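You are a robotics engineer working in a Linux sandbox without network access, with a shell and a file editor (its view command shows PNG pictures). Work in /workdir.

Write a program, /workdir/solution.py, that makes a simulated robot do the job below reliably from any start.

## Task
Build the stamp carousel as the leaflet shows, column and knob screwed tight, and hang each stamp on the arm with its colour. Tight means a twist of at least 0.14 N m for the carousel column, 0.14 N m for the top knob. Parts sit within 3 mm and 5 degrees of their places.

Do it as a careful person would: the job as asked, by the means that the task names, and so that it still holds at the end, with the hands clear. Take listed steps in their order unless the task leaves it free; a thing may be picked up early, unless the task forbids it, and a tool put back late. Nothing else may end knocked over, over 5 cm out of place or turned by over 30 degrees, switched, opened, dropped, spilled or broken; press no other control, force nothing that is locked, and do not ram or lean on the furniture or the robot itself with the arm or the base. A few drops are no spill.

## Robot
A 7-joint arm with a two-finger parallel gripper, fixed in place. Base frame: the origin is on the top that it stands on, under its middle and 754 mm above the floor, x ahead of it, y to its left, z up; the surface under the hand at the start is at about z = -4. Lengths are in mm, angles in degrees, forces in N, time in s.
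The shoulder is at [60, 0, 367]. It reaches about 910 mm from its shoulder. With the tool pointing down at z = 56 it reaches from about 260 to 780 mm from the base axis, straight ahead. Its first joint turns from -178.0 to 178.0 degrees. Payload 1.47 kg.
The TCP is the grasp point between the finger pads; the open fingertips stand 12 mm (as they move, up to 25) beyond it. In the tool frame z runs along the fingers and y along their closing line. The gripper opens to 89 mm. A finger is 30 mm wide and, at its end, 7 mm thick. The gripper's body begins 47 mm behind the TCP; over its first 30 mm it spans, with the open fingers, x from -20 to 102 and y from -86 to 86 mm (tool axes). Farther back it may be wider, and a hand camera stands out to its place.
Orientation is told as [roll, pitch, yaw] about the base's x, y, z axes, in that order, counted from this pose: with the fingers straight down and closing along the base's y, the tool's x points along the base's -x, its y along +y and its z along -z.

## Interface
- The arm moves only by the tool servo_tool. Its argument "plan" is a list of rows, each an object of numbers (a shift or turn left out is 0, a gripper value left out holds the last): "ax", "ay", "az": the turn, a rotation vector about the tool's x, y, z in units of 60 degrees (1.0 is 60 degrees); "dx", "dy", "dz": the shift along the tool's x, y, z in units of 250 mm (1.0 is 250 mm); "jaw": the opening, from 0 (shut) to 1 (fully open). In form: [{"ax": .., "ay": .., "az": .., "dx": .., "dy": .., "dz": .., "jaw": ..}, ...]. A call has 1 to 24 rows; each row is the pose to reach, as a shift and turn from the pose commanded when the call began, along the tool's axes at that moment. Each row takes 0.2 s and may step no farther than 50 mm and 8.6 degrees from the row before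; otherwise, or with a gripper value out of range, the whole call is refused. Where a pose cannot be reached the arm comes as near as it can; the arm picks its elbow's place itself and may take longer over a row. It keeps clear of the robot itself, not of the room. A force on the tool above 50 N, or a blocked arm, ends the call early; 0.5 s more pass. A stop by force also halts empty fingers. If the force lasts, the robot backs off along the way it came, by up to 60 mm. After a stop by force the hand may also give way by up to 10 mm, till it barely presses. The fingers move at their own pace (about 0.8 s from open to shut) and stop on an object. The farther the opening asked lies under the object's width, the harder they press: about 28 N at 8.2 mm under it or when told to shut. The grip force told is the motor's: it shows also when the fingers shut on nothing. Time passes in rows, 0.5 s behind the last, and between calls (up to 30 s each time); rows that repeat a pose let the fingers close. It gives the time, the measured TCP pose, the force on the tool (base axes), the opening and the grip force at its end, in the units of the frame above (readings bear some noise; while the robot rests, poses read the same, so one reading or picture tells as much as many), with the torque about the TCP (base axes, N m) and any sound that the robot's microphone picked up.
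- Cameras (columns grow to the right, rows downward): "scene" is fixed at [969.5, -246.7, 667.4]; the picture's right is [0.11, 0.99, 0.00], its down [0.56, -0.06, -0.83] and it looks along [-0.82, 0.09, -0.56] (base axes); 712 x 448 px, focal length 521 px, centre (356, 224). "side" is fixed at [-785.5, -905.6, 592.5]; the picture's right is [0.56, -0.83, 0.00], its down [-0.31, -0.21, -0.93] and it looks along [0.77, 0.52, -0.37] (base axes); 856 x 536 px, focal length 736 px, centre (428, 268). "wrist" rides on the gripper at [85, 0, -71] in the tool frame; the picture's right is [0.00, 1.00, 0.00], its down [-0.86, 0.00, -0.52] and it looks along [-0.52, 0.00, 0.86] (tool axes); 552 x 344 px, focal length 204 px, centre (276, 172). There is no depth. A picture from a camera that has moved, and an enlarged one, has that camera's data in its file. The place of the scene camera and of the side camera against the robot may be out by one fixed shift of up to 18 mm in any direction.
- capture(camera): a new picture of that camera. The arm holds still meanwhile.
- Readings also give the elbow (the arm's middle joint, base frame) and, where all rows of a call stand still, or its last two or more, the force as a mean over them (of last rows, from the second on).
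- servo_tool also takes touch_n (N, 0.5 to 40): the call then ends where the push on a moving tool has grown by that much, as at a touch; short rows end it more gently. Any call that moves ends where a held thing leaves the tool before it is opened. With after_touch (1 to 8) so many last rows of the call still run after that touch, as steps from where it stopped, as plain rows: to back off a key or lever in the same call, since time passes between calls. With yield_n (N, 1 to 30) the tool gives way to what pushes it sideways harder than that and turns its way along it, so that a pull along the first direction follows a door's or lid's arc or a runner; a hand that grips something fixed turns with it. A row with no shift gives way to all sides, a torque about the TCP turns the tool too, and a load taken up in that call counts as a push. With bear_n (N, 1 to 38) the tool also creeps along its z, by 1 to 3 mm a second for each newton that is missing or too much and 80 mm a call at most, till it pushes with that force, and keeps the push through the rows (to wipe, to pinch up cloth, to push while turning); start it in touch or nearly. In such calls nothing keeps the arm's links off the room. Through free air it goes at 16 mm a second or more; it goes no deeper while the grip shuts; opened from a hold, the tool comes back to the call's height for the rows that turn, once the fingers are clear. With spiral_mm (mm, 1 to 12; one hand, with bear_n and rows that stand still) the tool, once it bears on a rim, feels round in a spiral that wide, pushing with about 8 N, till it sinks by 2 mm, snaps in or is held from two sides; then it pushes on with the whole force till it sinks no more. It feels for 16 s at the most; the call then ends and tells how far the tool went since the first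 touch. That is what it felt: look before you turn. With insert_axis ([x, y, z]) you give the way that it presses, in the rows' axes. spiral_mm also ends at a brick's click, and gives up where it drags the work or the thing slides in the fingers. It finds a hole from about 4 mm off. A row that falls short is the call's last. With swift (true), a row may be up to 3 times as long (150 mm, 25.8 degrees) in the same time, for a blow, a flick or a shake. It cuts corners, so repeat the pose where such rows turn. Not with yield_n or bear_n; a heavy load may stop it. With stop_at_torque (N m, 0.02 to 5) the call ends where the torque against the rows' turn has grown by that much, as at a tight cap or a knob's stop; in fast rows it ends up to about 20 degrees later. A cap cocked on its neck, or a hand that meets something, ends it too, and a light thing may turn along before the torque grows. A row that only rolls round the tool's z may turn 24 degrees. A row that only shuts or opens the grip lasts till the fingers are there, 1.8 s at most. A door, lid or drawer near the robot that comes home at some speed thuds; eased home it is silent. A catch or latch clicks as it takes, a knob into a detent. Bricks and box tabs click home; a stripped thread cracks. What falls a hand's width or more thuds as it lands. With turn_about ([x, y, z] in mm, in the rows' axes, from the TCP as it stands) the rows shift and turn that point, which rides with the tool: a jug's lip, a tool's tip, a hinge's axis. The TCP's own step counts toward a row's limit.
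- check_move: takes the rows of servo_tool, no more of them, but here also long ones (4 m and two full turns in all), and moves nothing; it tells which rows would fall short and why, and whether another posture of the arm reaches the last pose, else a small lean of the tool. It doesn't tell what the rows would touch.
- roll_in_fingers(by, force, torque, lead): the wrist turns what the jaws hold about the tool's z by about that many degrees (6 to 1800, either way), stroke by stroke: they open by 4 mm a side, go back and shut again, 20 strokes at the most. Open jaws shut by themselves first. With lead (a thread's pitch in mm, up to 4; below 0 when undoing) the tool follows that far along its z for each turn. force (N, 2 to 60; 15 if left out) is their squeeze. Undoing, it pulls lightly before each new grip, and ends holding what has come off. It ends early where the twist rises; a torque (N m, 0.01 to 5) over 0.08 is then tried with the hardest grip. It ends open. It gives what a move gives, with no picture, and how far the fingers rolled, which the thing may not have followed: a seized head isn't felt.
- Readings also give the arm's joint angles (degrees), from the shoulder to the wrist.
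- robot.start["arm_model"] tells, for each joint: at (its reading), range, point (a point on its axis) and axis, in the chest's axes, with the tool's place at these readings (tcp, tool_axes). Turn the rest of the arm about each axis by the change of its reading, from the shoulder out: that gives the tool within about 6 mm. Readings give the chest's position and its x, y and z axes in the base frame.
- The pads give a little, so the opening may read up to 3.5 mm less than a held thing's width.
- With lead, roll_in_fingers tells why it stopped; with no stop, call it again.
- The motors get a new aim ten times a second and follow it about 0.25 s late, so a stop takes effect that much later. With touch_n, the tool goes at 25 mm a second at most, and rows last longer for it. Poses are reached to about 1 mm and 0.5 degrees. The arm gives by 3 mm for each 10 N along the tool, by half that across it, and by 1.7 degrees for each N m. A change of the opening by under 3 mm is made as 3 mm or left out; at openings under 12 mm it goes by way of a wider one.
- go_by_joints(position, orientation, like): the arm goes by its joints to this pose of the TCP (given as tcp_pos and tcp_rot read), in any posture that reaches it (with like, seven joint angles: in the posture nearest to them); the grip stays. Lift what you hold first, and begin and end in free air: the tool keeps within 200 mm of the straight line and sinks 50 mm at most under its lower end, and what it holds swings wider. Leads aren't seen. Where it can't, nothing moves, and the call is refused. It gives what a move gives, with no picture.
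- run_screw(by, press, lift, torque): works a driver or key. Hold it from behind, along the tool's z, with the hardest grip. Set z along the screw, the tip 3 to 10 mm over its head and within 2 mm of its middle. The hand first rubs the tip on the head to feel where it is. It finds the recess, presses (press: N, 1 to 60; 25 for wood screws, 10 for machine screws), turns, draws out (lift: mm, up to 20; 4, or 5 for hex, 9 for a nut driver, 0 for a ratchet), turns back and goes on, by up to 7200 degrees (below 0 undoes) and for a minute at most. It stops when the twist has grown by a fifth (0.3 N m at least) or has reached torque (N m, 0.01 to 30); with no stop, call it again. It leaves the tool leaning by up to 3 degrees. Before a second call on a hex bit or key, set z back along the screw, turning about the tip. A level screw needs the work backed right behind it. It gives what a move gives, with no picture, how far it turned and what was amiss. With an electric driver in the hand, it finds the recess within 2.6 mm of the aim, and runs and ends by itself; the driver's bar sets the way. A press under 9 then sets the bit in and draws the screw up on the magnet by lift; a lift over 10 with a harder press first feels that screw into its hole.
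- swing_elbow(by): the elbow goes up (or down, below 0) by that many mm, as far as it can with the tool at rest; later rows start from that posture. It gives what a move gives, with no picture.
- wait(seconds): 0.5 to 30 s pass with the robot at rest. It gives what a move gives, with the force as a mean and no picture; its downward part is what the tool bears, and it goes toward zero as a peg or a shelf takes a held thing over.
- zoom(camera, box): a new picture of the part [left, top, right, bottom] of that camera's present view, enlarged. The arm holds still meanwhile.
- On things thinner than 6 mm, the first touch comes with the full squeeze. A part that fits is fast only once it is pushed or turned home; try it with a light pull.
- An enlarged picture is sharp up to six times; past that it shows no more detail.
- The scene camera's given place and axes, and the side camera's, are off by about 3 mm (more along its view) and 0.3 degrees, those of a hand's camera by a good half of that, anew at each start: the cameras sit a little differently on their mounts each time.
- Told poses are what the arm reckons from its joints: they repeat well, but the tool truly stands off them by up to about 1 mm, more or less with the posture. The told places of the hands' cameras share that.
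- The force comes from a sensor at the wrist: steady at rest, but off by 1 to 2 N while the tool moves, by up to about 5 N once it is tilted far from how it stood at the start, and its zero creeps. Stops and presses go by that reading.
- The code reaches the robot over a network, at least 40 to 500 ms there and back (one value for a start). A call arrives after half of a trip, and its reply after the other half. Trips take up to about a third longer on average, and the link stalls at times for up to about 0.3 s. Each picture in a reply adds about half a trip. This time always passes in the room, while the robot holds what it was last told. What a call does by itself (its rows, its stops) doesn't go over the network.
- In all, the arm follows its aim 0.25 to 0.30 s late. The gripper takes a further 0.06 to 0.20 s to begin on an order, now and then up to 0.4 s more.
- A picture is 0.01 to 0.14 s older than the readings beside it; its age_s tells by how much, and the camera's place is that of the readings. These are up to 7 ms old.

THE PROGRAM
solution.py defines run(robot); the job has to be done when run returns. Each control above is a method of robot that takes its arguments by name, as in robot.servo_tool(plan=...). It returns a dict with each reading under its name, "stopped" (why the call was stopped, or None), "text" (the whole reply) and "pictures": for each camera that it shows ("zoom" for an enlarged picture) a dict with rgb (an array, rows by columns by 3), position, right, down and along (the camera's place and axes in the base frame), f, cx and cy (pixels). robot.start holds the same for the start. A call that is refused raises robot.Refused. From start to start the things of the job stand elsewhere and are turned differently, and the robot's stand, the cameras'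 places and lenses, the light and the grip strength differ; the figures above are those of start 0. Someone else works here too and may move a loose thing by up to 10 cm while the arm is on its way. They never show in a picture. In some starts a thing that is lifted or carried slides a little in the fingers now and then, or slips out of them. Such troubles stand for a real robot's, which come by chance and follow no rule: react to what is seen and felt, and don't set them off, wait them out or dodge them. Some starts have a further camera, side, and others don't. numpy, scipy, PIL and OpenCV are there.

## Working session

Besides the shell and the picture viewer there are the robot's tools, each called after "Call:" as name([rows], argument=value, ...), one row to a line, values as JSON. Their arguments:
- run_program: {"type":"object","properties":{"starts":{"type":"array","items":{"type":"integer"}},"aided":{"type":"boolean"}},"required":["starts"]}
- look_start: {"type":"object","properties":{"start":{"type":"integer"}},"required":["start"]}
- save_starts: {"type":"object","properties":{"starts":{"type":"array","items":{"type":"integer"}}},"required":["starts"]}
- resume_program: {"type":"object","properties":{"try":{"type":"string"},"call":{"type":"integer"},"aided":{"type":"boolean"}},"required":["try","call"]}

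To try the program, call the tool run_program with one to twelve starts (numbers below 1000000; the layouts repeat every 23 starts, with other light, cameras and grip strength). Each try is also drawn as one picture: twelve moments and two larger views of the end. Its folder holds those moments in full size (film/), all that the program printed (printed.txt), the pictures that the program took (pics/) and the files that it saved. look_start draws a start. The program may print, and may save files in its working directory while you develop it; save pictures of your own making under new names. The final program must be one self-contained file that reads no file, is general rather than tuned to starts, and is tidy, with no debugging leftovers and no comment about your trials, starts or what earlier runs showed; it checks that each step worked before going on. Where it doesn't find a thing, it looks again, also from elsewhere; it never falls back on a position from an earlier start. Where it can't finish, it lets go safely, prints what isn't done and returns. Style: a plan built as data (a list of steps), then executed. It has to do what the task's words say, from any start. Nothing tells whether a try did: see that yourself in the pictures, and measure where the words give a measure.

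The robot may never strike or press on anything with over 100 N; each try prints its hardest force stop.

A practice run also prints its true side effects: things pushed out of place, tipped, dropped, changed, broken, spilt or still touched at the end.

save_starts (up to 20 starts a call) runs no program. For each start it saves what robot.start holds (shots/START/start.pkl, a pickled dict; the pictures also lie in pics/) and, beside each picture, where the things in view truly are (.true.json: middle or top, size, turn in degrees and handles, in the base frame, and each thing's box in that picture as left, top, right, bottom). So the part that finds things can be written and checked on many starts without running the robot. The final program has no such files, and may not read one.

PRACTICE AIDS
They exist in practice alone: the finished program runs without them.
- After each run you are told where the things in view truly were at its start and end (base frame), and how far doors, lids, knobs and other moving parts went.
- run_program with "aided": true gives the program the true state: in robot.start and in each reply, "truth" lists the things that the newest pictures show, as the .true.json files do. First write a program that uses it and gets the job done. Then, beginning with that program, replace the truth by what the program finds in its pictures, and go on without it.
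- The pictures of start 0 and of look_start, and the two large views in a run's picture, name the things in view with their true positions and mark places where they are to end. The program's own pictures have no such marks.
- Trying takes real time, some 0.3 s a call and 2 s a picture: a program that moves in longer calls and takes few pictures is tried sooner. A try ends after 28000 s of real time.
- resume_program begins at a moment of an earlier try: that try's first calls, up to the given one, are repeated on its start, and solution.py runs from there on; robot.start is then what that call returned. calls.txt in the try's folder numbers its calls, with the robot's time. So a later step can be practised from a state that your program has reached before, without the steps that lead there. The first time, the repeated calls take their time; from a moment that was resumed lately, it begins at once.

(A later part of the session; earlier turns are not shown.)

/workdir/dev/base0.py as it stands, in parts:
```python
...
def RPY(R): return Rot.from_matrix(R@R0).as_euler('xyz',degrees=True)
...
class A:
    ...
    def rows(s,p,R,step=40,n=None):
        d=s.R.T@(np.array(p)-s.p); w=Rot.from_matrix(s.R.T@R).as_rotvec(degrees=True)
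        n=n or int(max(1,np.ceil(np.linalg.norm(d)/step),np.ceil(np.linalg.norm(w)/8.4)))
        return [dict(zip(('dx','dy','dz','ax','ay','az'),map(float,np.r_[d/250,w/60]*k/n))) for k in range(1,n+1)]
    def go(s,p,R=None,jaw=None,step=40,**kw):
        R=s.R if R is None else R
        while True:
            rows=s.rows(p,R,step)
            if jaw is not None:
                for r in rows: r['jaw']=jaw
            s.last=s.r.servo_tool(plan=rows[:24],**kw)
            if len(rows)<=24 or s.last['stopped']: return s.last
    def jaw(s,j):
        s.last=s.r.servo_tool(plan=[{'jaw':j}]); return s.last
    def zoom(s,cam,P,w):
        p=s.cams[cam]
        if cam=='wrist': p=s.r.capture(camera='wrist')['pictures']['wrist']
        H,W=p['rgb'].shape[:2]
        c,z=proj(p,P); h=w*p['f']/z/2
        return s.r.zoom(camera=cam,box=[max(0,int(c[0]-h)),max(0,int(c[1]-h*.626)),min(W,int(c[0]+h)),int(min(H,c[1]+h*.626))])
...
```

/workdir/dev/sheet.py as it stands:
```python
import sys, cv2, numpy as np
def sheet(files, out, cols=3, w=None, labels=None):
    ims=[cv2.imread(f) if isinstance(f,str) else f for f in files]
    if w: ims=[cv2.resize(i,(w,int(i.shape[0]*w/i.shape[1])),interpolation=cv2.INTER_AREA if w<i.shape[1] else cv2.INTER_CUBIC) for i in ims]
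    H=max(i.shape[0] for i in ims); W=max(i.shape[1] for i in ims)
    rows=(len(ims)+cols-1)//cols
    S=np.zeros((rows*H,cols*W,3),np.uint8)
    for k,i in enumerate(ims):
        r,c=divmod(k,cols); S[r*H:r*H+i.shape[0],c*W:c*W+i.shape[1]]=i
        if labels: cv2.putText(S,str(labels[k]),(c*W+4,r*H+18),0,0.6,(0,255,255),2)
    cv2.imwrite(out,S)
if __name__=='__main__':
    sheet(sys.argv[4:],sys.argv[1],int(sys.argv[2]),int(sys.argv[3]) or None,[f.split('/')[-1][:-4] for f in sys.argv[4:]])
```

```bash
cd /workdir && head -c 4200 runs/004_start7/printed.txt; ls runs/004_start7/pics/*.png | wc -l; python3 dev/sheet.py dev/a.png 3 660 $(ls runs/004_start7/pics/*zoom*.png) $(ls runs/004_start7/pics/*wrist*.png | sed -n '5p;9p')
```

```text
1.4324109554290771 time: 3.3
tcp_pos: [329.7, 0.5, 300.0]
tcp_rot: [-0.2, 0.0, 0.0]
force: [-0.2, 0.1, -0.4]
ft_torque: [-0.02, -0.02, 0.0]
finger_gap: 88.8
gripper_force: 0.0
joint angles: [-68.5, -71.6, 51.2, 151.1, 47.6, 90.5, 133.6]
elbow: [0.1, 264.0, 491.0]
joints allow a turn about the tool's z of: [60.0, 0.0]
chest position: [0.2, 0.2, 367.0]
chest axes: [[1.0, 0.0001, 0.0], [-0.0001, 1.0, 0.0], [0.0, 0.0, 1.0]] dict_keys(['stopped', 'text', 'time', 'tcp_pos', 'tcp_rot', 'force', 'ft_torque', 'finger_gap', 'gripper_force', 'joint angles', 'elbow', "joints allow a turn about the tool's z of", 'chest position', 'chest axes', 'pictures']) dict_keys([])
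1.1299595832824707 2.15 times; it has an f, cx and cy of its own dict_keys(['stopped', 'text', '2.15 times; it has an f, cx and cy of its own', 'pictures'])
 6.1 [329.9, 0.2, 300.2] [-0.1, 0.0, 0.0] F [-0.1, 0.1, -0.3] T [-0.02, -0.01, 0.0] gap 22.8 0.1 [-68.6, -71.4, 51.2, 151.1, 47.6, 90.4, 133.6] None
 9.5 [330.0, -0.2, 299.7] [0.1, -0.1, 90.0] F [-0.2, 0.1, -0.4] T [-0.01, -0.03, -0.01] gap 22.8 0.0 [-69.1, -71.6, 51.3, 151.0, 47.8, 90.8, 43.2] None
 12.3 [330.0, -0.4, 299.7] [0.1, -0.1, 89.9] F [-0.2, 0.0, -0.3] T [0.02, -0.02, 0.0] gap 88.8 0.0 [-69.1, -71.6, 51.3, 151.0, 47.8, 90.8, 43.2] None
 14.1 [330.0, -0.4, 299.6] [0.1, -0.1, 89.9] F [-0.2, 0.0, -0.4] T [0.01, -0.02, -0.01] gap 44.8 0.1 [-69.1, -71.6, 51.3, 151.0, 47.8, 90.8, 43.2] None
 16.2 [330.0, -0.4, 299.6] [0.1, -0.1, 89.9] F [0.0, 0.1, -0.3] T [0.0, 0.0, -0.01] gap 0.0 22.8 [-69.1, -71.6, 51.3, 151.0, 47.8, 90.8, 43.2] None
taken
[240, 0, 56] 0 0.32 would fall short: row 1 (row 1: the arm would meet the robot's body; short by 164.0 mm and 57.0 degrees; no clear posture reaches the last pose from here; it does with the tool turned by [-11.0, 11.0, 0.0] degrees about the base axes)
[240, 0, 56] 90 0.31 would fall short: row 1 (row 1: the arm would meet the robot's body; short by 162.0 mm and 0.0 degrees; another posture of the arm reaches the last pose)
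[240, 0, 56] 180 0.28 would fall short: row 1 (row 1: the arm would meet the robot's body; short by 161.0 mm and 56.0 degrees; another posture of the arm reaches the last pose)
[220, 0, 56] 0 0.26 would fall short: row 1 (row 1: the arm would meet the robot's body; short by 172.0 mm and 58.0 degrees; no clear posture reaches the last pose from here; it does with the tool turned by [-21.0, 21.0, 0.0] degrees about the base axes)
[220, 0, 56] 90 0.21 would fall short: row 1 (row 1: the arm would meet the robot's body; short by 171.0 mm and 0.0 degrees; another posture of the arm reaches the last pose)
[220, 0, 56] 180 0.26 would fall short: row 1 (row 1: the arm would meet the robot's body; short by 170.0 mm and 57.0 degrees; another posture of the arm reaches the last pose)
[200, 0, 200] 0 0.28 would fall short: row 1 (row 1: the arm would meet the robot's body; short by 60.0 mm and 33.0 degrees; no clear posture reaches the last pose from here; it does with the tool turned by [0.0, 30.0, 0.0] degrees about the base axes)
[200, 0, 200] 90 0.2 would fall short: row 1 (row 1: the arm would meet the robot's body; short by 51.0 mm and 0.0 degrees; another posture of the arm reaches the last pose)
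[200, 0, 200] 180 0.25 would fall short: row 1 (row 1: the arm would meet the robot's body; short by 65.0 mm and 36.0 degrees; another posture of the arm reaches the last pose)
[230, 0, 120] 0 0.23 would fall short: row 1 (row 1: the arm would meet the robot's body; short by 111.0 mm and 48.0 degrees; no clear posture reaches the last pose from here; it does with the tool turned by [0.0, 15.0, 0.0] degrees about the base axes)
[230, 0, 120] 90 0.2 would fall short: row 1 (row 1: the arm would meet the robot's body; short by 113.0 mm and 0.0 degrees; another posture of the arm reaches the last pose)
[230, 0, 120] 180 0.24 would fall short: row 1 (row 1: the arm would meet the robot's body; short by 112.0 mm and 49.0 degrees; another posture of the arm reaches the last pose)
[800, 0, 56] 0 0.29 would fall short: row 1 (row 1: the arm is stretched; short by 21.0 mm and 4.0 degrees; no clear posture reaches the last pose from here; it does with the tool turned by [21.012
```

View /workdir/dev/a.png

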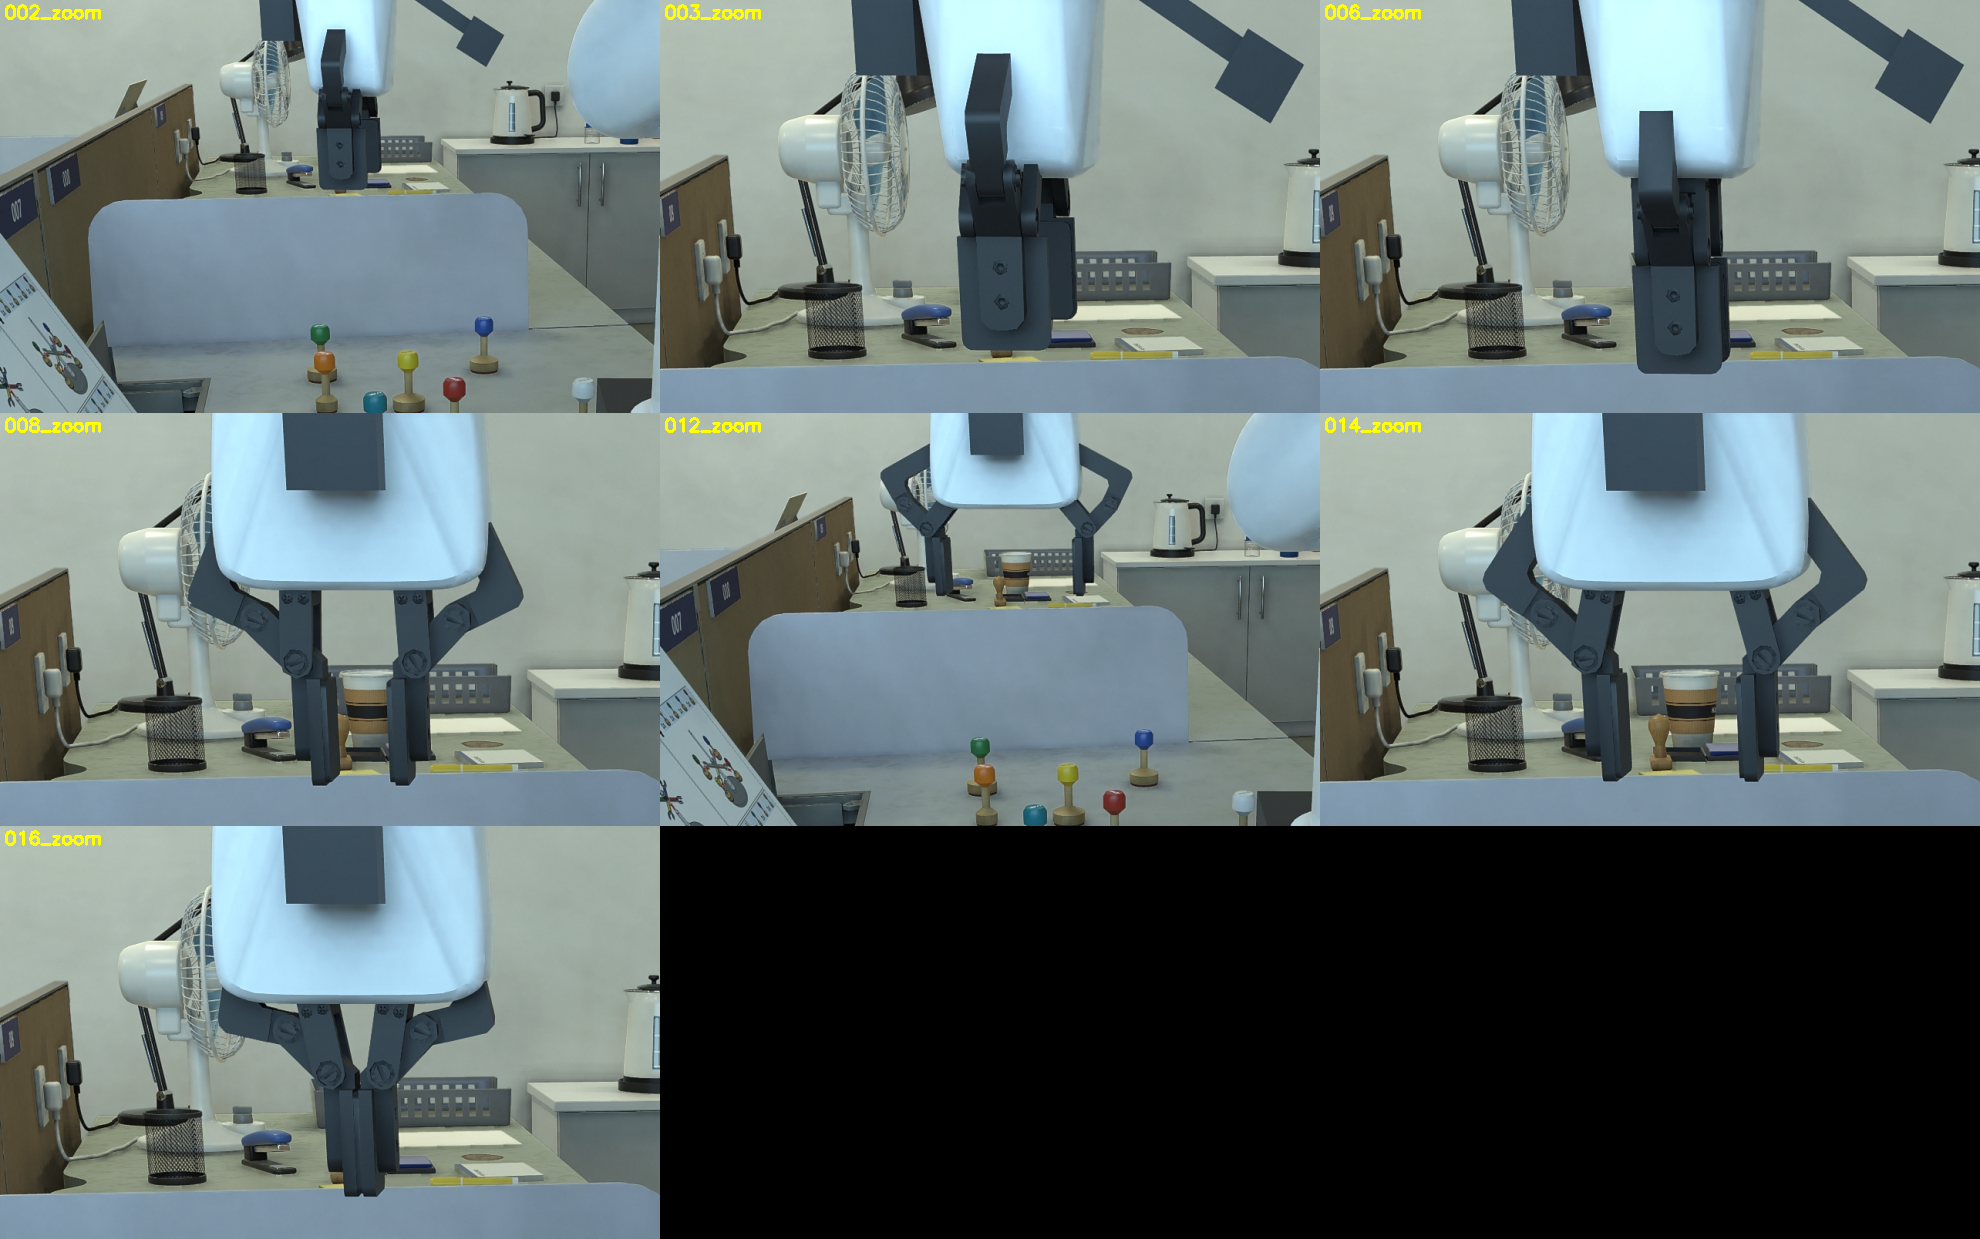

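```bash
cd /workdir && cat > dev/util.py <<'EOF'
import json,cv2,numpy as np,glob,pickle
from sheet import sheet
def load(f):
    f=f[:-4] if f.endswith('.png') else f
    j=json.load(open(f+'.json')); p={k:(np.array(v) if isinstance(v,list) else v) for k,v in j.items()}
    p['rgb']=cv2.imread(f+'.png')[:,:,::-1].copy(); return p
def proj(p,P):
    d=np.asarray(P,float)-p['position']; z=d@p['along']
    return np.stack([p['cx']+p['f']*(d@p['right'])/z,p['cy']+p['f']*(d@p['down'])/z],-1)
def back(p,uv,z):
    d=p['along']+p['right']*(uv[0]-p['cx'])/p['f']+p['down']*(uv[1]-p['cy'])/p['f']
    return p['position']+d*(z-p['position'][2])/d[2]
def rect(p,O,U,V,ur,vr,s,grid=10,gamma=0.7):
    u=np.arange(ur[0],ur[1],1/s); v=np.arange(vr[1],vr[0],-1/s)
    P=np.array(O,float)+u[None,:,None]*np.array(U,float)+v[:,None,None]*np.array(V,float)
    m=(proj(p,P)-0.5).astype(np.float32)
    im=cv2.remap(p['rgb'],m[...,0],m[...,1],cv2.INTER_CUBIC)[:,:,::-1]
    im=(255*(im/255.)**gamma).astype(np.uint8).copy(); o=im.copy()
    if grid:
        for g in range(int(np.ceil(ur[0]/grid))*grid,int(ur[1]),grid):
            x=int(round((g-ur[0])*s)); cv2.line(o,(x,0),(x,len(v)),(0,255,255),1)
        for g in range(int(np.ceil(vr[0]/grid))*grid,int(vr[1]),grid):
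            y=int(round((vr[1]-g)*s)); cv2.line(o,(0,y),(len(u),y),(0,255,255),1)
        im=cv2.addWeighted(im,.72,o,.28,0)
        for g in range(int(np.ceil(ur[0]/grid))*grid,int(ur[1]),grid):
            cv2.putText(im,str(g),(int((g-ur[0])*s)+1,10),0,.35,(0,0,255),1)
        for g in range(int(np.ceil(vr[0]/grid))*grid,int(vr[1]),grid):
            cv2.putText(im,str(g),(0,int((vr[1]-g)*s)-1),0,.35,(0,0,255),1)
    return im
def vrect(p,O,ur,vr,s,grid=10,**k):
    d=np.array(O,float)-p['position']; d[2]=0; d/=np.linalg.norm(d)
    return rect(p,O,[d[1],-d[0],0],[0,0,1],ur,vr,s,grid,**k)
def truth(i):
    T={}
    for f in sorted(glob.glob(f'/workdir/shots/{i}/pics/*.true.json')):
        for t in json.load(open(f))['things']: T[(t['name'],tuple(t['centre']))]=t
    return list(T.values())
EOF
cd dev && python3 - <<'EOF'
from util import *
R='../runs/003_start5/pics/'
k=856/640
def at(f,uv,z,z0):
    p=load(R+f); O=back(p,np.array(uv)*k,z); print(f,O); O[2]=z0; return p,O
ims=[]
p,O=at('015_zoom',(162,195),207,7); ims.append(vrect(p,O,(-15,15),(130,205),10,5))
p,O=at('010_zoom',(306,310),6,6); ims.append(vrect(p,O,(-18,18),(-5,85),9,5))
p,O=at('015_zoom',(313,75),61,-6); ims.append(vrect(p,O,(-18,18),(-5,75),10,5))
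p,O=at('015_zoom',(132,120),-6,-6); ims.append(vrect(p,O,(-22,22),(-10,35),9,5))
p,O=at('014_zoom',(313,162),22,-6); a=vrect(p,O,(-25,75),(-5,35),8,5)
p,O=at('012_zoom',(322,250),-6,-6); b=vrect(p,O,(-20,20),(-10,30),10,5,gamma=.5)
p,O=at('013_zoom',(315,168),16,-6); c=vrect(p,O,(-20,20),(-10,30),10,5,gamma=.5)
S=np.zeros((820,1790,3),np.uint8); x=0
for i in ims[:3]: S[:i.shape[0],x:x+i.shape[1]]=i; x+=i.shape[1]
S[:320,x:x+800]=a; S[330:730,x:x+400]=b; S[330:730,x+400:x+800]=c
cv2.imwrite('a.png',S)
R='../runs/004_start7/pics/'
p=load(R+'006_zoom'); a=rect(p,[330,0,300],[-1,0,0],[0,0,1],(-70,120),(-40,120),4,10)
p=load(R+'008_zoom'); b=rect(p,[330,0,300],[-1,0,0],[0,0,1],(-70,70),(-40,120),4,10)
S=np.zeros((640,1720,3),np.uint8); S[:,:760]=a; S[:,760:1320]=b; S[:405,1320:1716]=ims[3]
cv2.imwrite('b.png',S)
p=load('../shots/0/pics/000_scene')
for uv in ((356,162),(517,160),(540,205),(360,222)): print(back(p,uv,100))
EOF
```

```text
015_zoom [683.99021043 251.97675954 207.        ]
010_zoom [679.56992847 248.83379356   6.        ]
015_zoom [309.20833209   5.81703866  61.        ]
015_zoom [ 221.96789435 -114.75774184   -6.        ]
014_zoom [442.92880122 -71.4396765   22.        ]
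012_zoom [811.91227106 104.98756937  -6.        ]
013_zoom [597.15953064  49.40407551  16.        ]
[-118.57760065 -131.36316365  100.        ]
[-88.60550662 248.16398499 100.        ]
[109.8777995  223.07775823 100.        ]
[ 132.92393107 -150.18433604  100.        ]
```

View /workdir/dev/a.png

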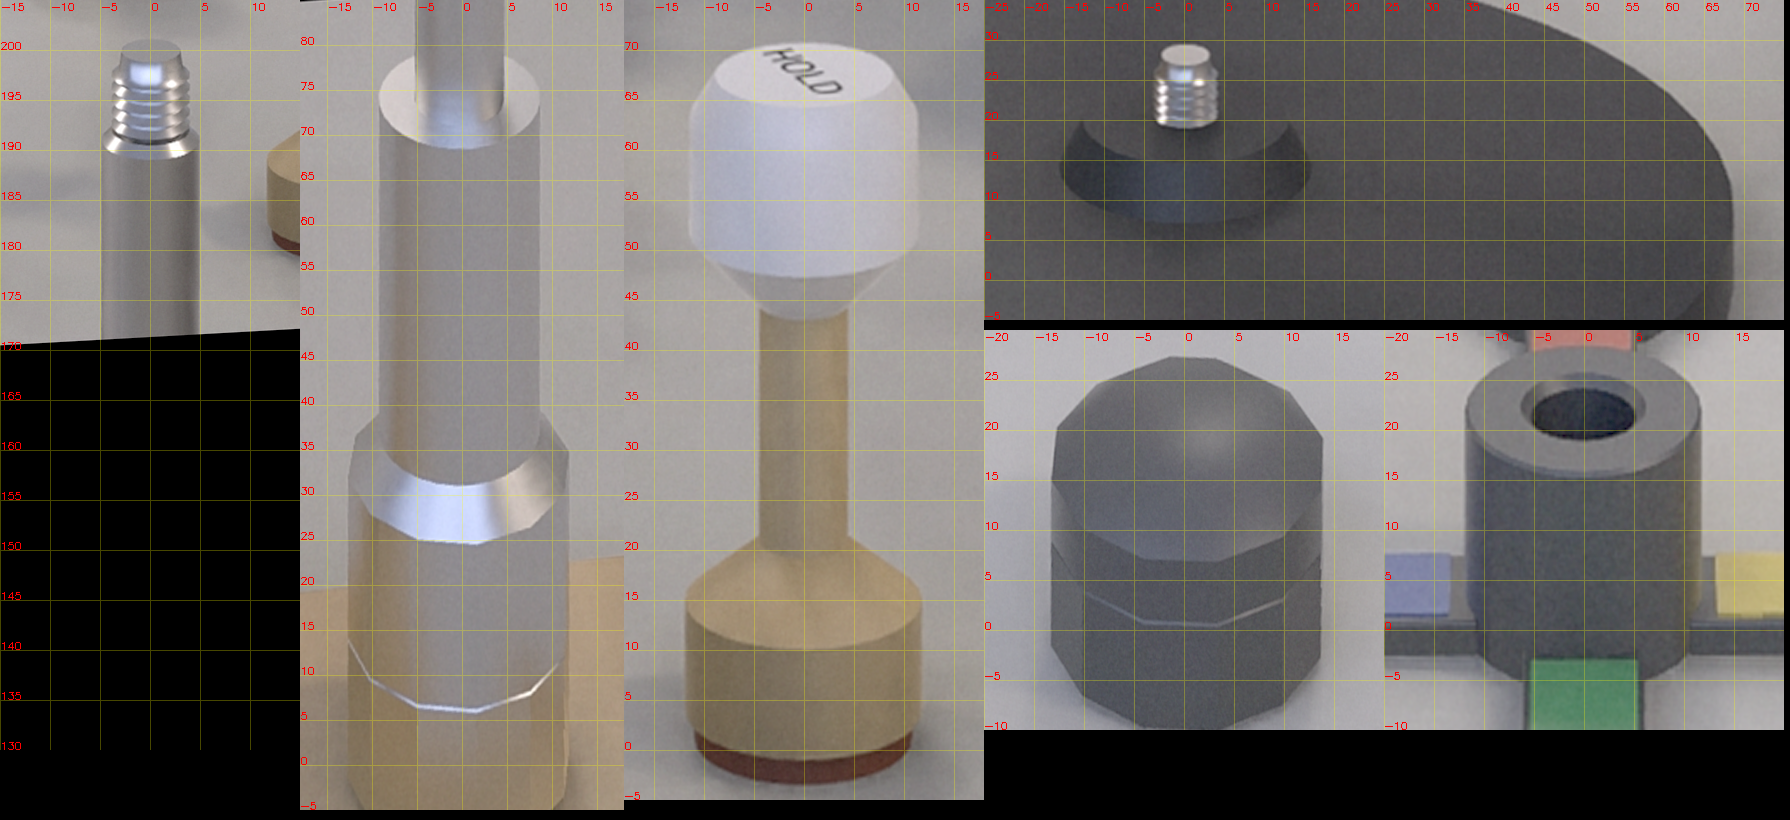

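View /workdir/dev/b.png

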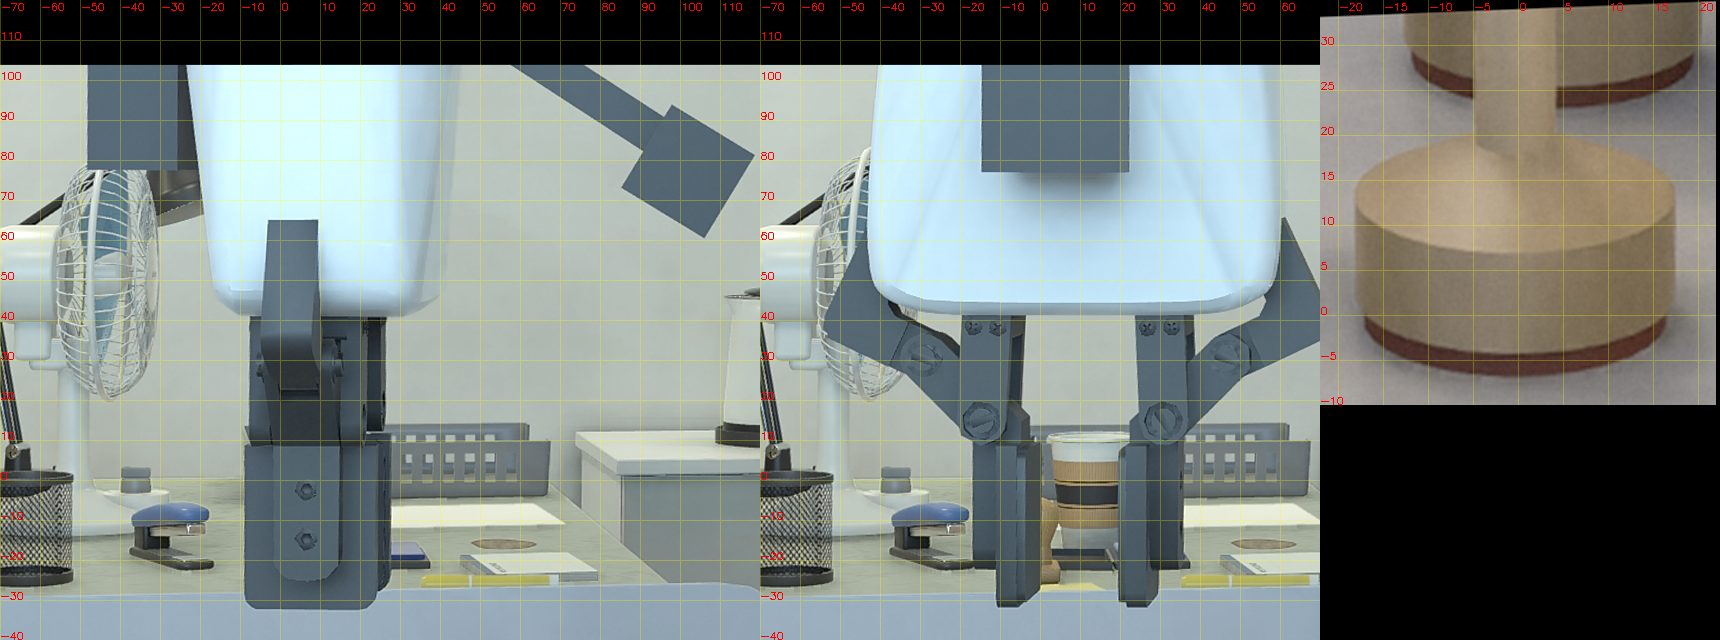

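```bash
cd /workdir && cat > dev/kin0.py <<'EOF'
class Kin:
    def __init__(s,start):
        m=start['arm_model']; s.c=np.array(start['chest position'])
        s.at=np.radians(m['at']); s.lim=np.radians(m['range']); s.pt=np.array(m['point'])+s.c
        s.ax=np.array(m['axis']); s.ax/=np.linalg.norm(s.ax,axis=1)[:,None]
        s.tcp=np.array(m['tcp'])+s.c; s.R=np.array(m['tool_axes']).T
    def fk(s,q):
        R=np.eye(3); t=np.zeros(3); P=[];Ax=[]
        for i in range(7):
            P.append(R@s.pt[i]+t); Ax.append(R@s.ax[i])
            r=Rot.from_rotvec(s.ax[i]*(q[i]-s.at[i])).as_matrix()
            t=t+R@(s.pt[i]-r@s.pt[i]); R=R@r
        return R@s.tcp+t,R@s.R,np.array(P),np.array(Ax)
    def ik(s,p,R,j3):
        az=np.arctan2(p[1],p[0]-60); x=R[:,0]
        q=np.array([az,0,0,2.2,0,.9,(az-np.arctan2(x[1],x[0])+np.pi)%(2*np.pi)-np.pi])
        for k in range(60):
            q[2]=np.radians(j3)*min(1,k/25)
            pp,RR,P,Ax=s.fk(q)
            e=np.r_[(p-pp)/300,Rot.from_matrix(R@RR.T).as_rotvec()]
            J=np.r_[np.cross(Ax,pp-P).T/300,Ax.T]; J[:,2]=0
            d=J.T@np.linalg.solve(J@J.T+1e-3*np.eye(6),e); q+=d*min(1,.3/max(1e-9,np.abs(d).max()))
        return np.degrees(q),np.linalg.norm(e)
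def toolR(head,lean=0):
    # head: azimuth of the camera side; lean>0: hand leans toward the camera side
    return Rot.from_euler('z',head,degrees=True).as_matrix()@Rot.from_euler('y',lean,degrees=True).as_matrix()@np.diag([1.,-1,-1])
EOF
cat dev/base0.py dev/kin0.py > solution.py; cat >> solution.py <<'EOF'
def run(robot):
    a=A(robot); K=Kin(robot.start); L=open('log.txt','w')
    def P(*x): print(*x,file=L,flush=True)
    def gj(p,R,j3=0):
        p=np.array(p,float); q,e=K.ik(p,R,j3); t=time.time(); t0=a.last['time']
        try:
            a.last=robot.go_by_joints(position=list(map(float,p)),orientation=list(map(float,RPY(R))),like=list(map(float,q)))
            P('gj',p,j3,q.round(0),round(e,3),'->',a.last['joint angles'],a.last['tcp_pos'],a.last['stopped'],round(time.time()-t,1),round(a.last['time']-t0,1),(K.fk(np.radians(a.last['joint angles']))[0]-a.p).round(1)); return True
        except robot.Refused as x: P('gj',p,j3,q.round(0),round(e,3),'refused',x); return False
    a.go([273,-240,330])
    for az in (-90,-7,42):
        u=np.array([np.cos(np.radians(az)),np.sin(np.radians(az)),0]); O=np.array([60.,0,0])
        for z in (400,300,190,130):
            if not gj(O+u*330+[0,0,z],toolR(az)): continue
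            for lean in (0,20):
                r=robot.check_move(plan=a.rows(a.p,toolR(az,lean),n=1)+a.rows(O+u*80+[0,0,z],toolR(az,lean),n=1)); P('  cm',az,z,lean,r['text'][30:110])
    for p in ([240,-23,190],[172,101,180],[207,127,180]):
        gj([390,0,330],toolR(0))
        az=np.degrees(np.arctan2(p[1],p[0]-60))
        gj(p,toolR(az)); P(a.last.get("joints allow a turn about the tool's z of"))
        r=robot.check_move(plan=a.rows(a.p+[0,0,150],a.R,n=1)); P('  up',r['text'][:110])
        for s in (170,-170):
            r=robot.check_move(plan=[{'az':s/60}]); P('  roll',r['text'][:110])
EOF
cd dev; python3 - <<'EOF'
from util import *
ims=[]
for i,c in ((10,'scene'),(2,'scene'),(4,'scene')):
    ims.append(rect(load(f'../shots/{i}/pics/000_{c}'),[0,0,100],[1,0,0],[0,1,0],(-200,200),(-200,300),1.2,50))
sheet(ims,'a.png',3)
np.set_printoptions(suppress=True,linewidth=200)
# desk frame from the flap or the leaflet
for i in range(23):
    T=truth(i); g=lambda n:[t for t in T if n in t['name']]
    if not g('flap'): continue
    f=g('flap')[0]; v=np.array(f['axis'][:2]); v/=np.linalg.norm(v); u=np.array([v[1],-v[0]]); o=np.array(f['pivot'][:2]); ya=np.degrees(np.arctan2(u[1],u[0]))
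    D=lambda c:np.array([(np.array(c[:2])-o)@u,(np.array(c[:2])-o)@v]).round().astype(int)
    S=np.array([D(t['centre']) for t in g('stamp')])
    print(i,round(ya),'sh',D([60,0]),'foot',D(g('foot')[0]['centre']),'LW',D(g('large')[0]['centre']),'SW',D(g('small')[0]['centre']),'sp',D(g('spacer')[0]['centre']),'knob',D(g('knob')[0]['centre']),'st',S.min(0),S.max(0),[(D(t['centre']),round(t['yaw']-ya)) for t in g('leaf')])
EOF
```

```text
0 -10 sh [-493  360] foot [-304  229] LW [-300  429] SW [-176   22] sp [-330  591] knob [-300  678] st [-429 -238] [-164  219] []
2 5 sh [-491  353] foot [-292  237] LW [-325  460] SW [-226   49] sp [-359  618] knob [-469  638] st [-494 -262] [-181  161] [(array([-59, 478]), -90)]
3 -7 sh [-512  384] foot [-320  214] LW [-326  441] SW [-196   48] sp [-325  606] knob [-305  671] st [-547 -154] [-188  206] []
5 -59 sh [-546  -55] foot [-292  236] LW [-317  433] SW [-258 -160] sp [-389  625] knob [-255  648] st [-428 -208] [-166  168] []
7 10 sh [-532  350] foot [-310  235] LW [-342  457] SW [-168   52] sp [-281  612] knob [-426  642] st [-501 -207] [-244  198] []
8 38 sh [-540  348] foot [-260  266] LW [-270  451] SW [-250    5] sp [-325  607] knob [-190  675] st [-437 -231] [-314  156] []
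11 -9 sh [-514  416] foot [-341  240] LW [-332  445] SW [-205   33] sp [-303  624] knob [-323  664] st [-397 -198] [-210  264] [(array([-56, 479]), -90)]
12 -13 sh [-485  352] foot [-290  232] LW [-317  427] SW [-244   58] sp [-346  586] knob [-347  643] st [-592 -147] [-169  125] [(array([-68, 512]), -92)]
13 -9 sh [-527  436] foot [-291  238] LW [-317  427] SW [-190   90] sp [-341  583] knob [-255  657] st [-558 -171] [-167  112] []
15 13 sh [-523  284] foot [-249  224] LW [-345  453] SW [-190   47] sp [-315  586] knob [-216  663] st [-549 -184] [-173   15] []
16 2 sh [-506  324] foot [-335  211] LW [-310  431] SW [-233   46] sp [-294  587] knob [-319  643] st [-568 -188] [-169  234] [(array([-60, 478]), -90)]
17 -39 sh [-522  307] foot [-253  237] LW [-339  454] SW [-198  -41] sp [-331  616] knob [-250  635] st [-491 -171] [-222   90] []
19 -1 sh [-501  418] foot [-257  246] LW [-260  439] SW [-167   24] sp [-285  571] knob [-322  654] st [-517 -237] [-163  186] []
20 4 sh [-528  270] foot [-280  227] LW [-342  427] SW [-197   46] sp [-290  589] knob [-280  648] st [-596 -149] [-168  186] []
21 -8 sh [-487  425] foot [-310  233] LW [-311  433] SW [-255   80] sp [-324  610] knob [-330  661] st [-510 -218] [-183  290] []
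22 -5 sh [-491  250] foot [-291  239] LW [-300  430] SW [-193  -41] sp [-289  589] knob [-300  649] st [-545 -248] [-183  129] []
```

Call:
run_program(starts=[5])

```text
start 5: the program ran to its end; ended at 28 s after 52 calls; force stops 0; side effects: none; picture: runs/005_start5/film.png
truly, at the start (base frame, mm): carousel foot middle [440.0, -70.0, 8.0], turned -149.0 degrees; spacer tube middle [725.0, 211.0, 42.0], turned -134.0 degrees; round stamp middle [219.0, -112.0, 28.0], turned -82.0 degrees; round stamp middle [-1.0, -198.0, 28.0], turned 108.0 degrees; round stamp middle [93.0, -194.0, 28.0], turned -155.0 degrees; round stamp middle [150.0, -159.0, 28.0], turned 65.0 degrees; large wheel middle [597.0, 52.0, 5.0], turned -134.0 degrees; round stamp middle [446.0, -213.0, 28.0], turned -165.0 degrees; round stamp middle [341.0, -183.0, 28.0], turned -1.0 degrees; round stamp middle [206.0, -225.0, 28.0], turned 81.0 degrees; round stamp middle [304.0, 7.0, 28.0], turned 61.0 degrees; small wheel middle [117.0, -302.0, 5.0], turned -143.0 degrees; carousel column middle [681.0, 253.0, 106.0], turned -134.0 degrees; top knob middle [813.0, 108.0, 5.0], turned 100.0 degrees; neighbouring cable flap middle [390.0, -449.0, 33.0], turned to 100.0 degrees (shut 0.0, open 105.0)
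truly, at the end (base frame, mm): carousel foot middle [440.0, -70.0, 8.0], turned -149.0 degrees; spacer tube middle [725.0, 211.0, 42.0], turned -134.0 degrees; round stamp middle [219.0, -112.0, 28.0], turned -82.0 degrees; round stamp middle [-1.0, -198.0, 28.0], turned 108.0 degrees; round stamp middle [93.0, -194.0, 28.0], turned -155.0 degrees; round stamp middle [150.0, -159.0, 28.0], turned 65.0 degrees; large wheel middle [597.0, 52.0, 5.0], turned -134.0 degrees; round stamp middle [446.0, -213.0, 28.0], turned -165.0 degrees; round stamp middle [341.0, -183.0, 28.0], turned -1.0 degrees; round stamp middle [206.0, -225.0, 28.0], turned 81.0 degrees; round stamp middle [304.0, 7.0, 28.0], turned 61.0 degrees; small wheel middle [117.0, -302.0, 5.0], turned -143.0 degrees; carousel column middle [681.0, 253.0, 106.0], turned -134.0 degrees; top knob middle [813.0, 108.0, 5.0], turned 100.0 degrees
truly, parts that move: neighbouring cable flap turns from 0 (shut) to 105 (open) degrees: 100 at the start, 100 to 100 on the way, 100 at the end
```

```bash
cd /workdir && cat $(ls -d runs/* | tail -1)/log.txt
```

```text
gj [  60. -330.  400.] 0 [-90. -29.   0. 132.   0.  77.   0.] 0.0 -> [-86.9, -29.1, -2.6, 132.0, -1.1, 77.1, 1.1] [59.7, -330.6, 400.3] None 1.3 3.4 [ 0.1 -0.1  0.2]
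  cm -90 400 0 
  cm -90 400 20 
gj [  60. -330.  300.] 0 [-90. -26.   0. 146.   0.  60.   0.] 0.0 -> [-87.7, -25.7, -2.2, 146.1, -0.9, 59.7, 0.9] [60.5, -330.3, 300.0] None 0.5 1.5 [-0.3 -0.2  0.2]
  cm -90 300 0 : the arm would meet the robot's body; short by 46.0 mm and 0.0 degrees; no clea
  cm -90 300 20 : the arm would meet the robot's body; short by 9.0 mm and 0.0 degrees; no clear
gj [  60. -330.  190.] 0 [-90. -13.   0. 156.   0.  37.  -0.] 0.0 -> [-86.3, -12.5, -3.9, 155.7, -1.1, 37.1, 0.9] [60.5, -330.4, 189.6] None 0.5 1.4 [-0.2  0.6 -0.4]
  cm -90 190 0 : the arm would meet the robot's body; short by 112.0 mm and 0.0 degrees; no cle
  cm -90 190 20 : the arm would meet the robot's body; short by 16.0 mm and 0.0 degrees; no clea
gj [  60. -330.  130.] 0 [-90.  -1.   0. 158.   0.  23.  -0.] 0.0 -> [-85.2, -1.0, -4.9, 157.6, 0.3, 23.5, -0.2] [60.1, -329.8, 130.4] None 0.4 1.3 [-0.2 -0.4 -0.1]
  cm -90 130 0 : the arm would meet the robot's body; short by 128.0 mm and 0.0 degrees; no cle
  cm -90 130 20 : joint 4 at its end (1 is at the shoulder); short by 38.0 mm and 0.0 degrees; n
gj [387.54023004 -40.21688332 400.        ] 0 [ -7. -29.   0. 132.   0.  77.   0.] 0.0 -> [-7.0, -29.2, 0.2, 132.1, -0.1, 77.0, 0.0] [387.8, -39.8, 400.2] None 1.0 2.8 [0.1 0.1 0.5]
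  cm -7 400 0 
  cm -7 400 20 
gj [387.54023004 -40.21688332 300.        ] 0 [ -7. -26.   0. 146.   0.  60.   0.] 0.0 -> [-7.0, -25.7, 0.1, 146.2, -0.2, 59.7, 0.1] [387.6, -39.9, 299.9] None 0.5 1.3 [-0.5 -0.5 -0.3]
  cm -7 300 0 : the arm would meet the robot's body; short by 46.0 mm and 0.0 degrees; no clea
  cm -7 300 20 : the arm would meet the robot's body; short by 9.0 mm and 0.0 degrees; no clear
gj [387.54023004 -40.21688332 190.        ] 0 [ -7. -13.   0. 156.   0.  37.   0.] 0.0 -> [-6.9, -12.6, 0.0, 155.8, -0.3, 37.0, 0.2] [387.1, -40.0, 189.8] None 0.5 1.5 [-0.1 -0.2 -0.3]
  cm -7 190 0 : joint 2, 4 at its end (1 is at the shoulder); short by 68.0 mm and 0.0 degrees
  cm -7 190 20 : joint 4 at its end (1 is at the shoulder); short by 13.0 mm and 0.0 degrees; n
gj [387.54023004 -40.21688332 130.        ] 0 [ -7.  -1.   0. 158.   0.  23.   0.] 0.0 -> [-6.9, -0.9, -0.1, 157.7, -0.4, 23.4, 0.3] [387.2, -40.4, 129.6] None 0.4 1.3 [-0.7 -0.  -0.2]
  cm -7 130 0 : the arm would meet the robot's body; short by 119.0 mm and 0.0 degrees; no cle
  cm -7 130 20 : joint 4 at its end (1 is at the shoulder); short by 36.0 mm and 0.0 degrees; n
gj [305.23779241 220.8131001  400.        ] 0 [ 42. -29.   0. 132.   0.  77.  -0.] 0.0 -> [40.7, -29.2, 1.1, 132.1, 0.5, 77.2, -0.5] [305.0, 220.5, 400.3] None 0.8 2.2 [-0.5  0.1  0.1]
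  cm 42 400 0 
  cm 42 400 20 
gj [305.23779241 220.8131001  300.        ] 0 [ 42. -26.   0. 146.   0.  60.  -0.] 0.0 -> [40.2, -25.6, 1.8, 146.0, 0.9, 59.9, -0.6] [304.8, 221.2, 300.2] None 0.5 1.4 [-0.3  0.1 -0.1]
  cm 42 300 0 : the arm would meet the robot's body; short by 45.0 mm and 0.0 degrees; no clea
  cm 42 300 20 : the arm would meet the robot's body; short by 9.0 mm and 0.0 degrees; no clear
gj [305.23779241 220.8131001  190.        ] 0 [ 42. -13.   0. 156.   0.  37.  -0.] 0.0 -> [39.5, -12.4, 2.6, 155.6, 1.0, 37.2, -0.7] [305.7, 220.8, 189.4] None 0.5 1.4 [-0.9 -0.3 -0.2]
  cm 42 190 0 : joint 2, 4 at its end (1 is at the shoulder); short by 70.0 mm and 0.0 degrees
  cm 42 190 20 : the arm would meet the robot's body; short by 14.0 mm and 0.0 degrees; no clea
gj [305.23779241 220.8131001  130.        ] 0 [ 42.  -1.   0. 158.   0.  23.  -0.] 0.0 -> [39.0, -0.8, 3.1, 157.4, 0.2, 23.7, 0.0] [304.7, 221.3, 129.8] None 0.5 1.3 [ 0.2 -0.1  0.1]
  cm 42 130 0 : the arm would meet the robot's body; short by 119.0 mm and 0.0 degrees; no cle
  cm 42 130 20 : joint 4 at its end (1 is at the shoulder); short by 12.0 mm and 0.0 degrees; n
gj [390.   0. 330.] 0 [  0. -28.   0. 142.   0.  65.   0.] 0.0 -> [0.2, -27.5, -0.3, 142.5, 0.0, 65.1, -0.1] [390.0, -0.3, 329.9] None 0.7 1.9 [-0.2 -0.1 -0.3]
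gj [240. -23. 190.] 0 [ -7. -58.   0. 182.   0.  56.   0.] 0.0 refused it found no way there; nothing moved
None
  up every row is in reach
  roll every row is in reach
  roll every row is in reach
gj [390.   0. 330.] 0 [  0. -28.   0. 142.   0.  65.   0.] 0.0 -> [0.2, -27.5, -0.2, 142.5, -0.1, 65.1, 0.0] [390.0, -0.1, 329.9] None 0.3 1.2 [-0.2 -0.1 -0.3]
gj [172. 101. 180.] 0 [ 42. -75.   0. 189.   0.  66.  -0.] 0.0 refused it found no way there; nothing moved
None
  up every row is in reach
  roll every row is in reach
  roll every row is in reach
gj [390.   0. 330.] 0 [  0. -28.   0. 142.   0.  65.   0.] 0.0 -> [0.2, -27.5, -0.2, 142.5, -0.1, 65.1, 0.0] [390.0, -0.1, 329.9] None 0.4 1.2 [-0.2 -0.1 -0.3]
gj [207. 127. 180.] 0 [ 41. -49.   0. 181.   0.  48.  -0.] 0.0 -> [33.8, -49.8, 11.4, 181.1, 11.4, 48.8, -7.3] [206.7, 126.6, 179.5] None 0.7 1.6 [ 0.  -0.1  0. ]
None
  up every row is in reach
  roll every row is in reach
  roll every row is in reach
```

View /workdir/dev/a.png

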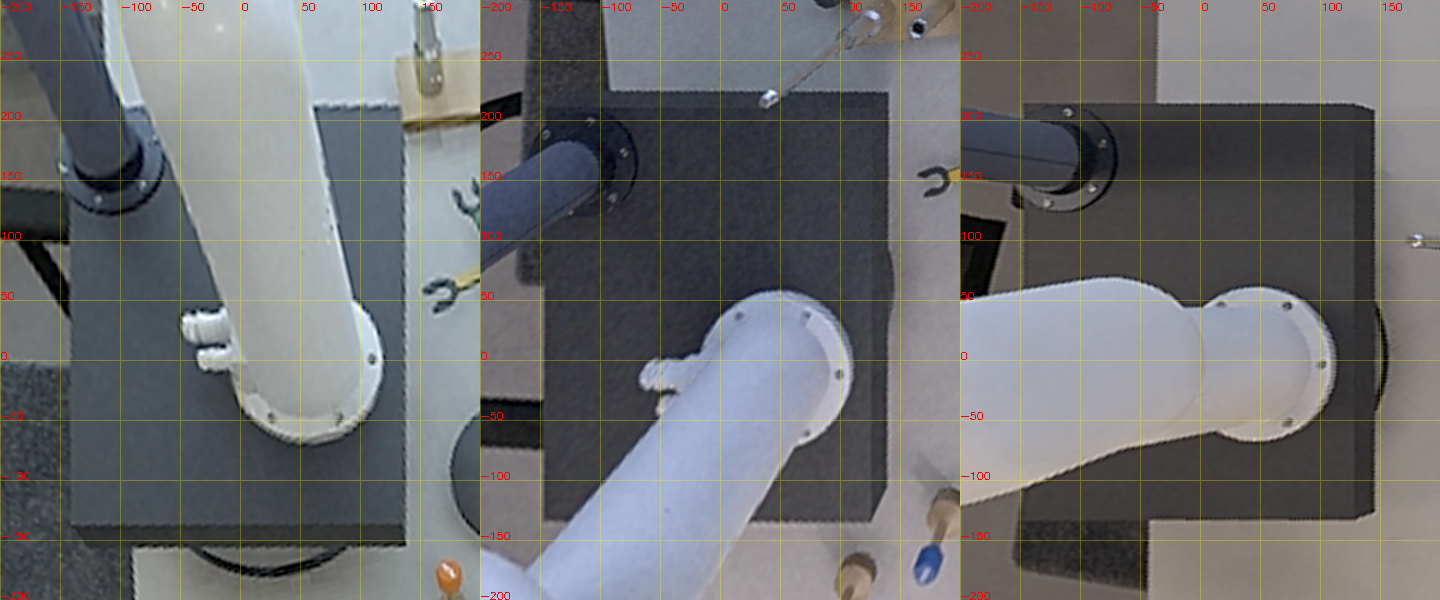

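```bash
cd /workdir && cat > dev/exp1.py <<'EOF'
def run(robot):
    a=A(robot); K=Kin(robot.start); L=open('log.txt','w')
    def P(*x): print(*x,file=L,flush=True)
    def B(tag):
        l=a.last; known=('stopped','text','time','tcp_pos','tcp_rot','force','ft_torque','finger_gap','gripper_force','joint angles','elbow','chest position','chest axes','pictures','truth')
        P(tag,l['time'],l['tcp_pos'],'F',l['force'],'T',l['ft_torque'],'gap',l['finger_gap'],l['gripper_force'],l['stopped'],{k:v for k,v in l.items() if k not in known})
    T0=robot.start['truth']
    def tr(n): return [t for t in T0 if n in t['name']]
    def now(n):
        r=robot.capture(camera='scene'); P('   truth',[(t['name'],t['centre'],t['yaw'],t['tilt']) for t in r['truth'] if any(x in t['name'] for x in n)])
    def gj(p,R,j3=0):
        p=np.array(p,float); q,e=K.ik(p,R,j3)
        a.last=robot.go_by_joints(position=list(map(float,p)),orientation=list(map(float,RPY(R))),like=list(map(float,q)))
    def fine(p,R=None,**k):
        a.go(p,R,**k); a.go(p,R)
    z0=tr('foot')[0]['foot_top_z'][0]; F=np.array(tr('foot')[0]['centre'][:2]+[z0]); Z=np.array([0,0,1.])
    def xy(t): return np.array(t['centre'][:2]+[z0])
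    def az(p): return np.degrees(np.arctan2(p[1],p[0]-60))
    a.go(a.p+[0,0,80],jaw=.4)
    c=xy(tr('column')[0]); R=toolR(az(c))
    gj(c+330*Z,R); fine(c+195*Z,R); a.jaw(0); B('grip col'); now(['column'])
    a.go(c+235*Z,R,step=10); B('lift'); a.go(c+330*Z,R); B('up')
    R=toolR(az(F)); gj(F+330*Z,R); fine(F+225*Z,R); B('over'); a.zoom('wrist',F+40*Z,130); now(['column','foot'])
    a.go(F+200*Z,R,step=2,touch_n=3); B('touch'); now(['column','foot'])
    for k in range(4):
        a.last=robot.roll_in_fingers(by=720,force=30,torque=0.2,lead=1.25); B('roll'); now(['column','foot'])
        if k==0: P(a.last['text'])
        if 'twist' in a.last['text']: break
    a.jaw(.5); a.go(F+330*Z)
    w=tr('large')[0]; c=xy(w); h=w['yaw']+90*round((az(c)-w['yaw'])/90); R=toolR(h,30)
    gj(c+330*Z,toolR(h,-20)); a.zoom('wrist',c,300); a.go(c+150*Z,toolR(h,-10));a.zoom('wrist',c+toolR(h)[:,0]*60,100)
    off=9.5*Z-R@[-2,0,24.5]
    a.go(c+off+100*Z,R); fine(c+off,R); B('at wheel'); a.jaw(0); B('grip'); now(['large'])
    a.go(c+off+260*Z,R); R=toolR(az(F),30); off=9.5*Z-R@[-2,0,24.5]; gj(F+off+280*Z,R); fine(F+off+228*Z,R); B('over'); now(['large','column']); robot.capture(camera='wrist')
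    a.go(F+off+85*Z,R,step=8,touch_n=6); B('down'); now(['large','column']); a.zoom('side',F+150*Z,400)
    a.jaw(.45); a.go(a.p+toolR(az(F))[:,0]*50+30*Z); a.go(a.p+200*Z,toolR(az(F))); now(['large','column','foot'])
    s=tr('stamp')[0]; c=xy(s); R=toolR(az(c)); gj(c+300*Z,R); a.go(c+150*Z); a.zoom('wrist',c+33*Z,140); fine(c+75*Z,R); a.jaw(0); B('grip stamp')
    a.go(c+300*Z); a.zoom('wrist',a.p-40*Z,140); R=toolR(az(F)); u=R[:,0]; gj(F+u*105+300*Z,R); fine(F+u*105+137*Z,R); robot.capture(camera='wrist')
    a.go(F+u*68+137*Z,R,step=4,touch_n=3); B('in'); a.zoom('side',F+100*Z+u*40,200)
    a.go(F+u*68+120*Z,R,step=1,touch_n=1.5); B('down'); a.zoom('side',F+100*Z+u*40,200); a.jaw(.45); a.go(a.p+200*Z); now(['large','column','stamp'])
    for n,zg,zb,zt in (('spacer',88,12,116),('small',31,0,188),('knob',28,0,212)):
        c=xy(tr(n)[0]); h=az(c)
        if n=='small': h=tr(n)[0]['yaw']+90*round((az(c)-tr(n)[0]['yaw'])/90)
        R=toolR(h); gj(c+340*Z,R); a.go(c+(zg+80)*Z); a.zoom('wrist',c+(zg-20)*Z,180); fine(c+zg*Z,R); a.jaw(0); B('grip '+n); a.go(c+(zg+30)*Z,step=10); a.go(c+360*Z); a.zoom('wrist',a.p-30*Z,140)
        R=toolR(az(F)); gj(F+360*Z,R); fine(F+(228+zg-zb)*Z,R); a.zoom('wrist',F+220*Z,100); a.go(F+(zt-6+zg-zb)*Z,R,step=4 if n!='knob' else 1,touch_n=4); B('down'); now([n,'column'])
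        if n=='knob':
            for k in range(4):
                a.last=robot.roll_in_fingers(by=720,force=20,torque=0.2,lead=1.25); B('roll'); now(['knob','column','foot','wheel'])
                if 'twist' in a.last['text']: break
        a.jaw(.5); a.go(F+340*Z)
    a.zoom('side',F+120*Z,450); a.zoom('side',F+200*Z,200); a.zoom('wrist',F+200*Z,240)
EOF
cat dev/base0.py dev/kin0.py dev/exp1.py > solution.py
```

```text
(no output)
```

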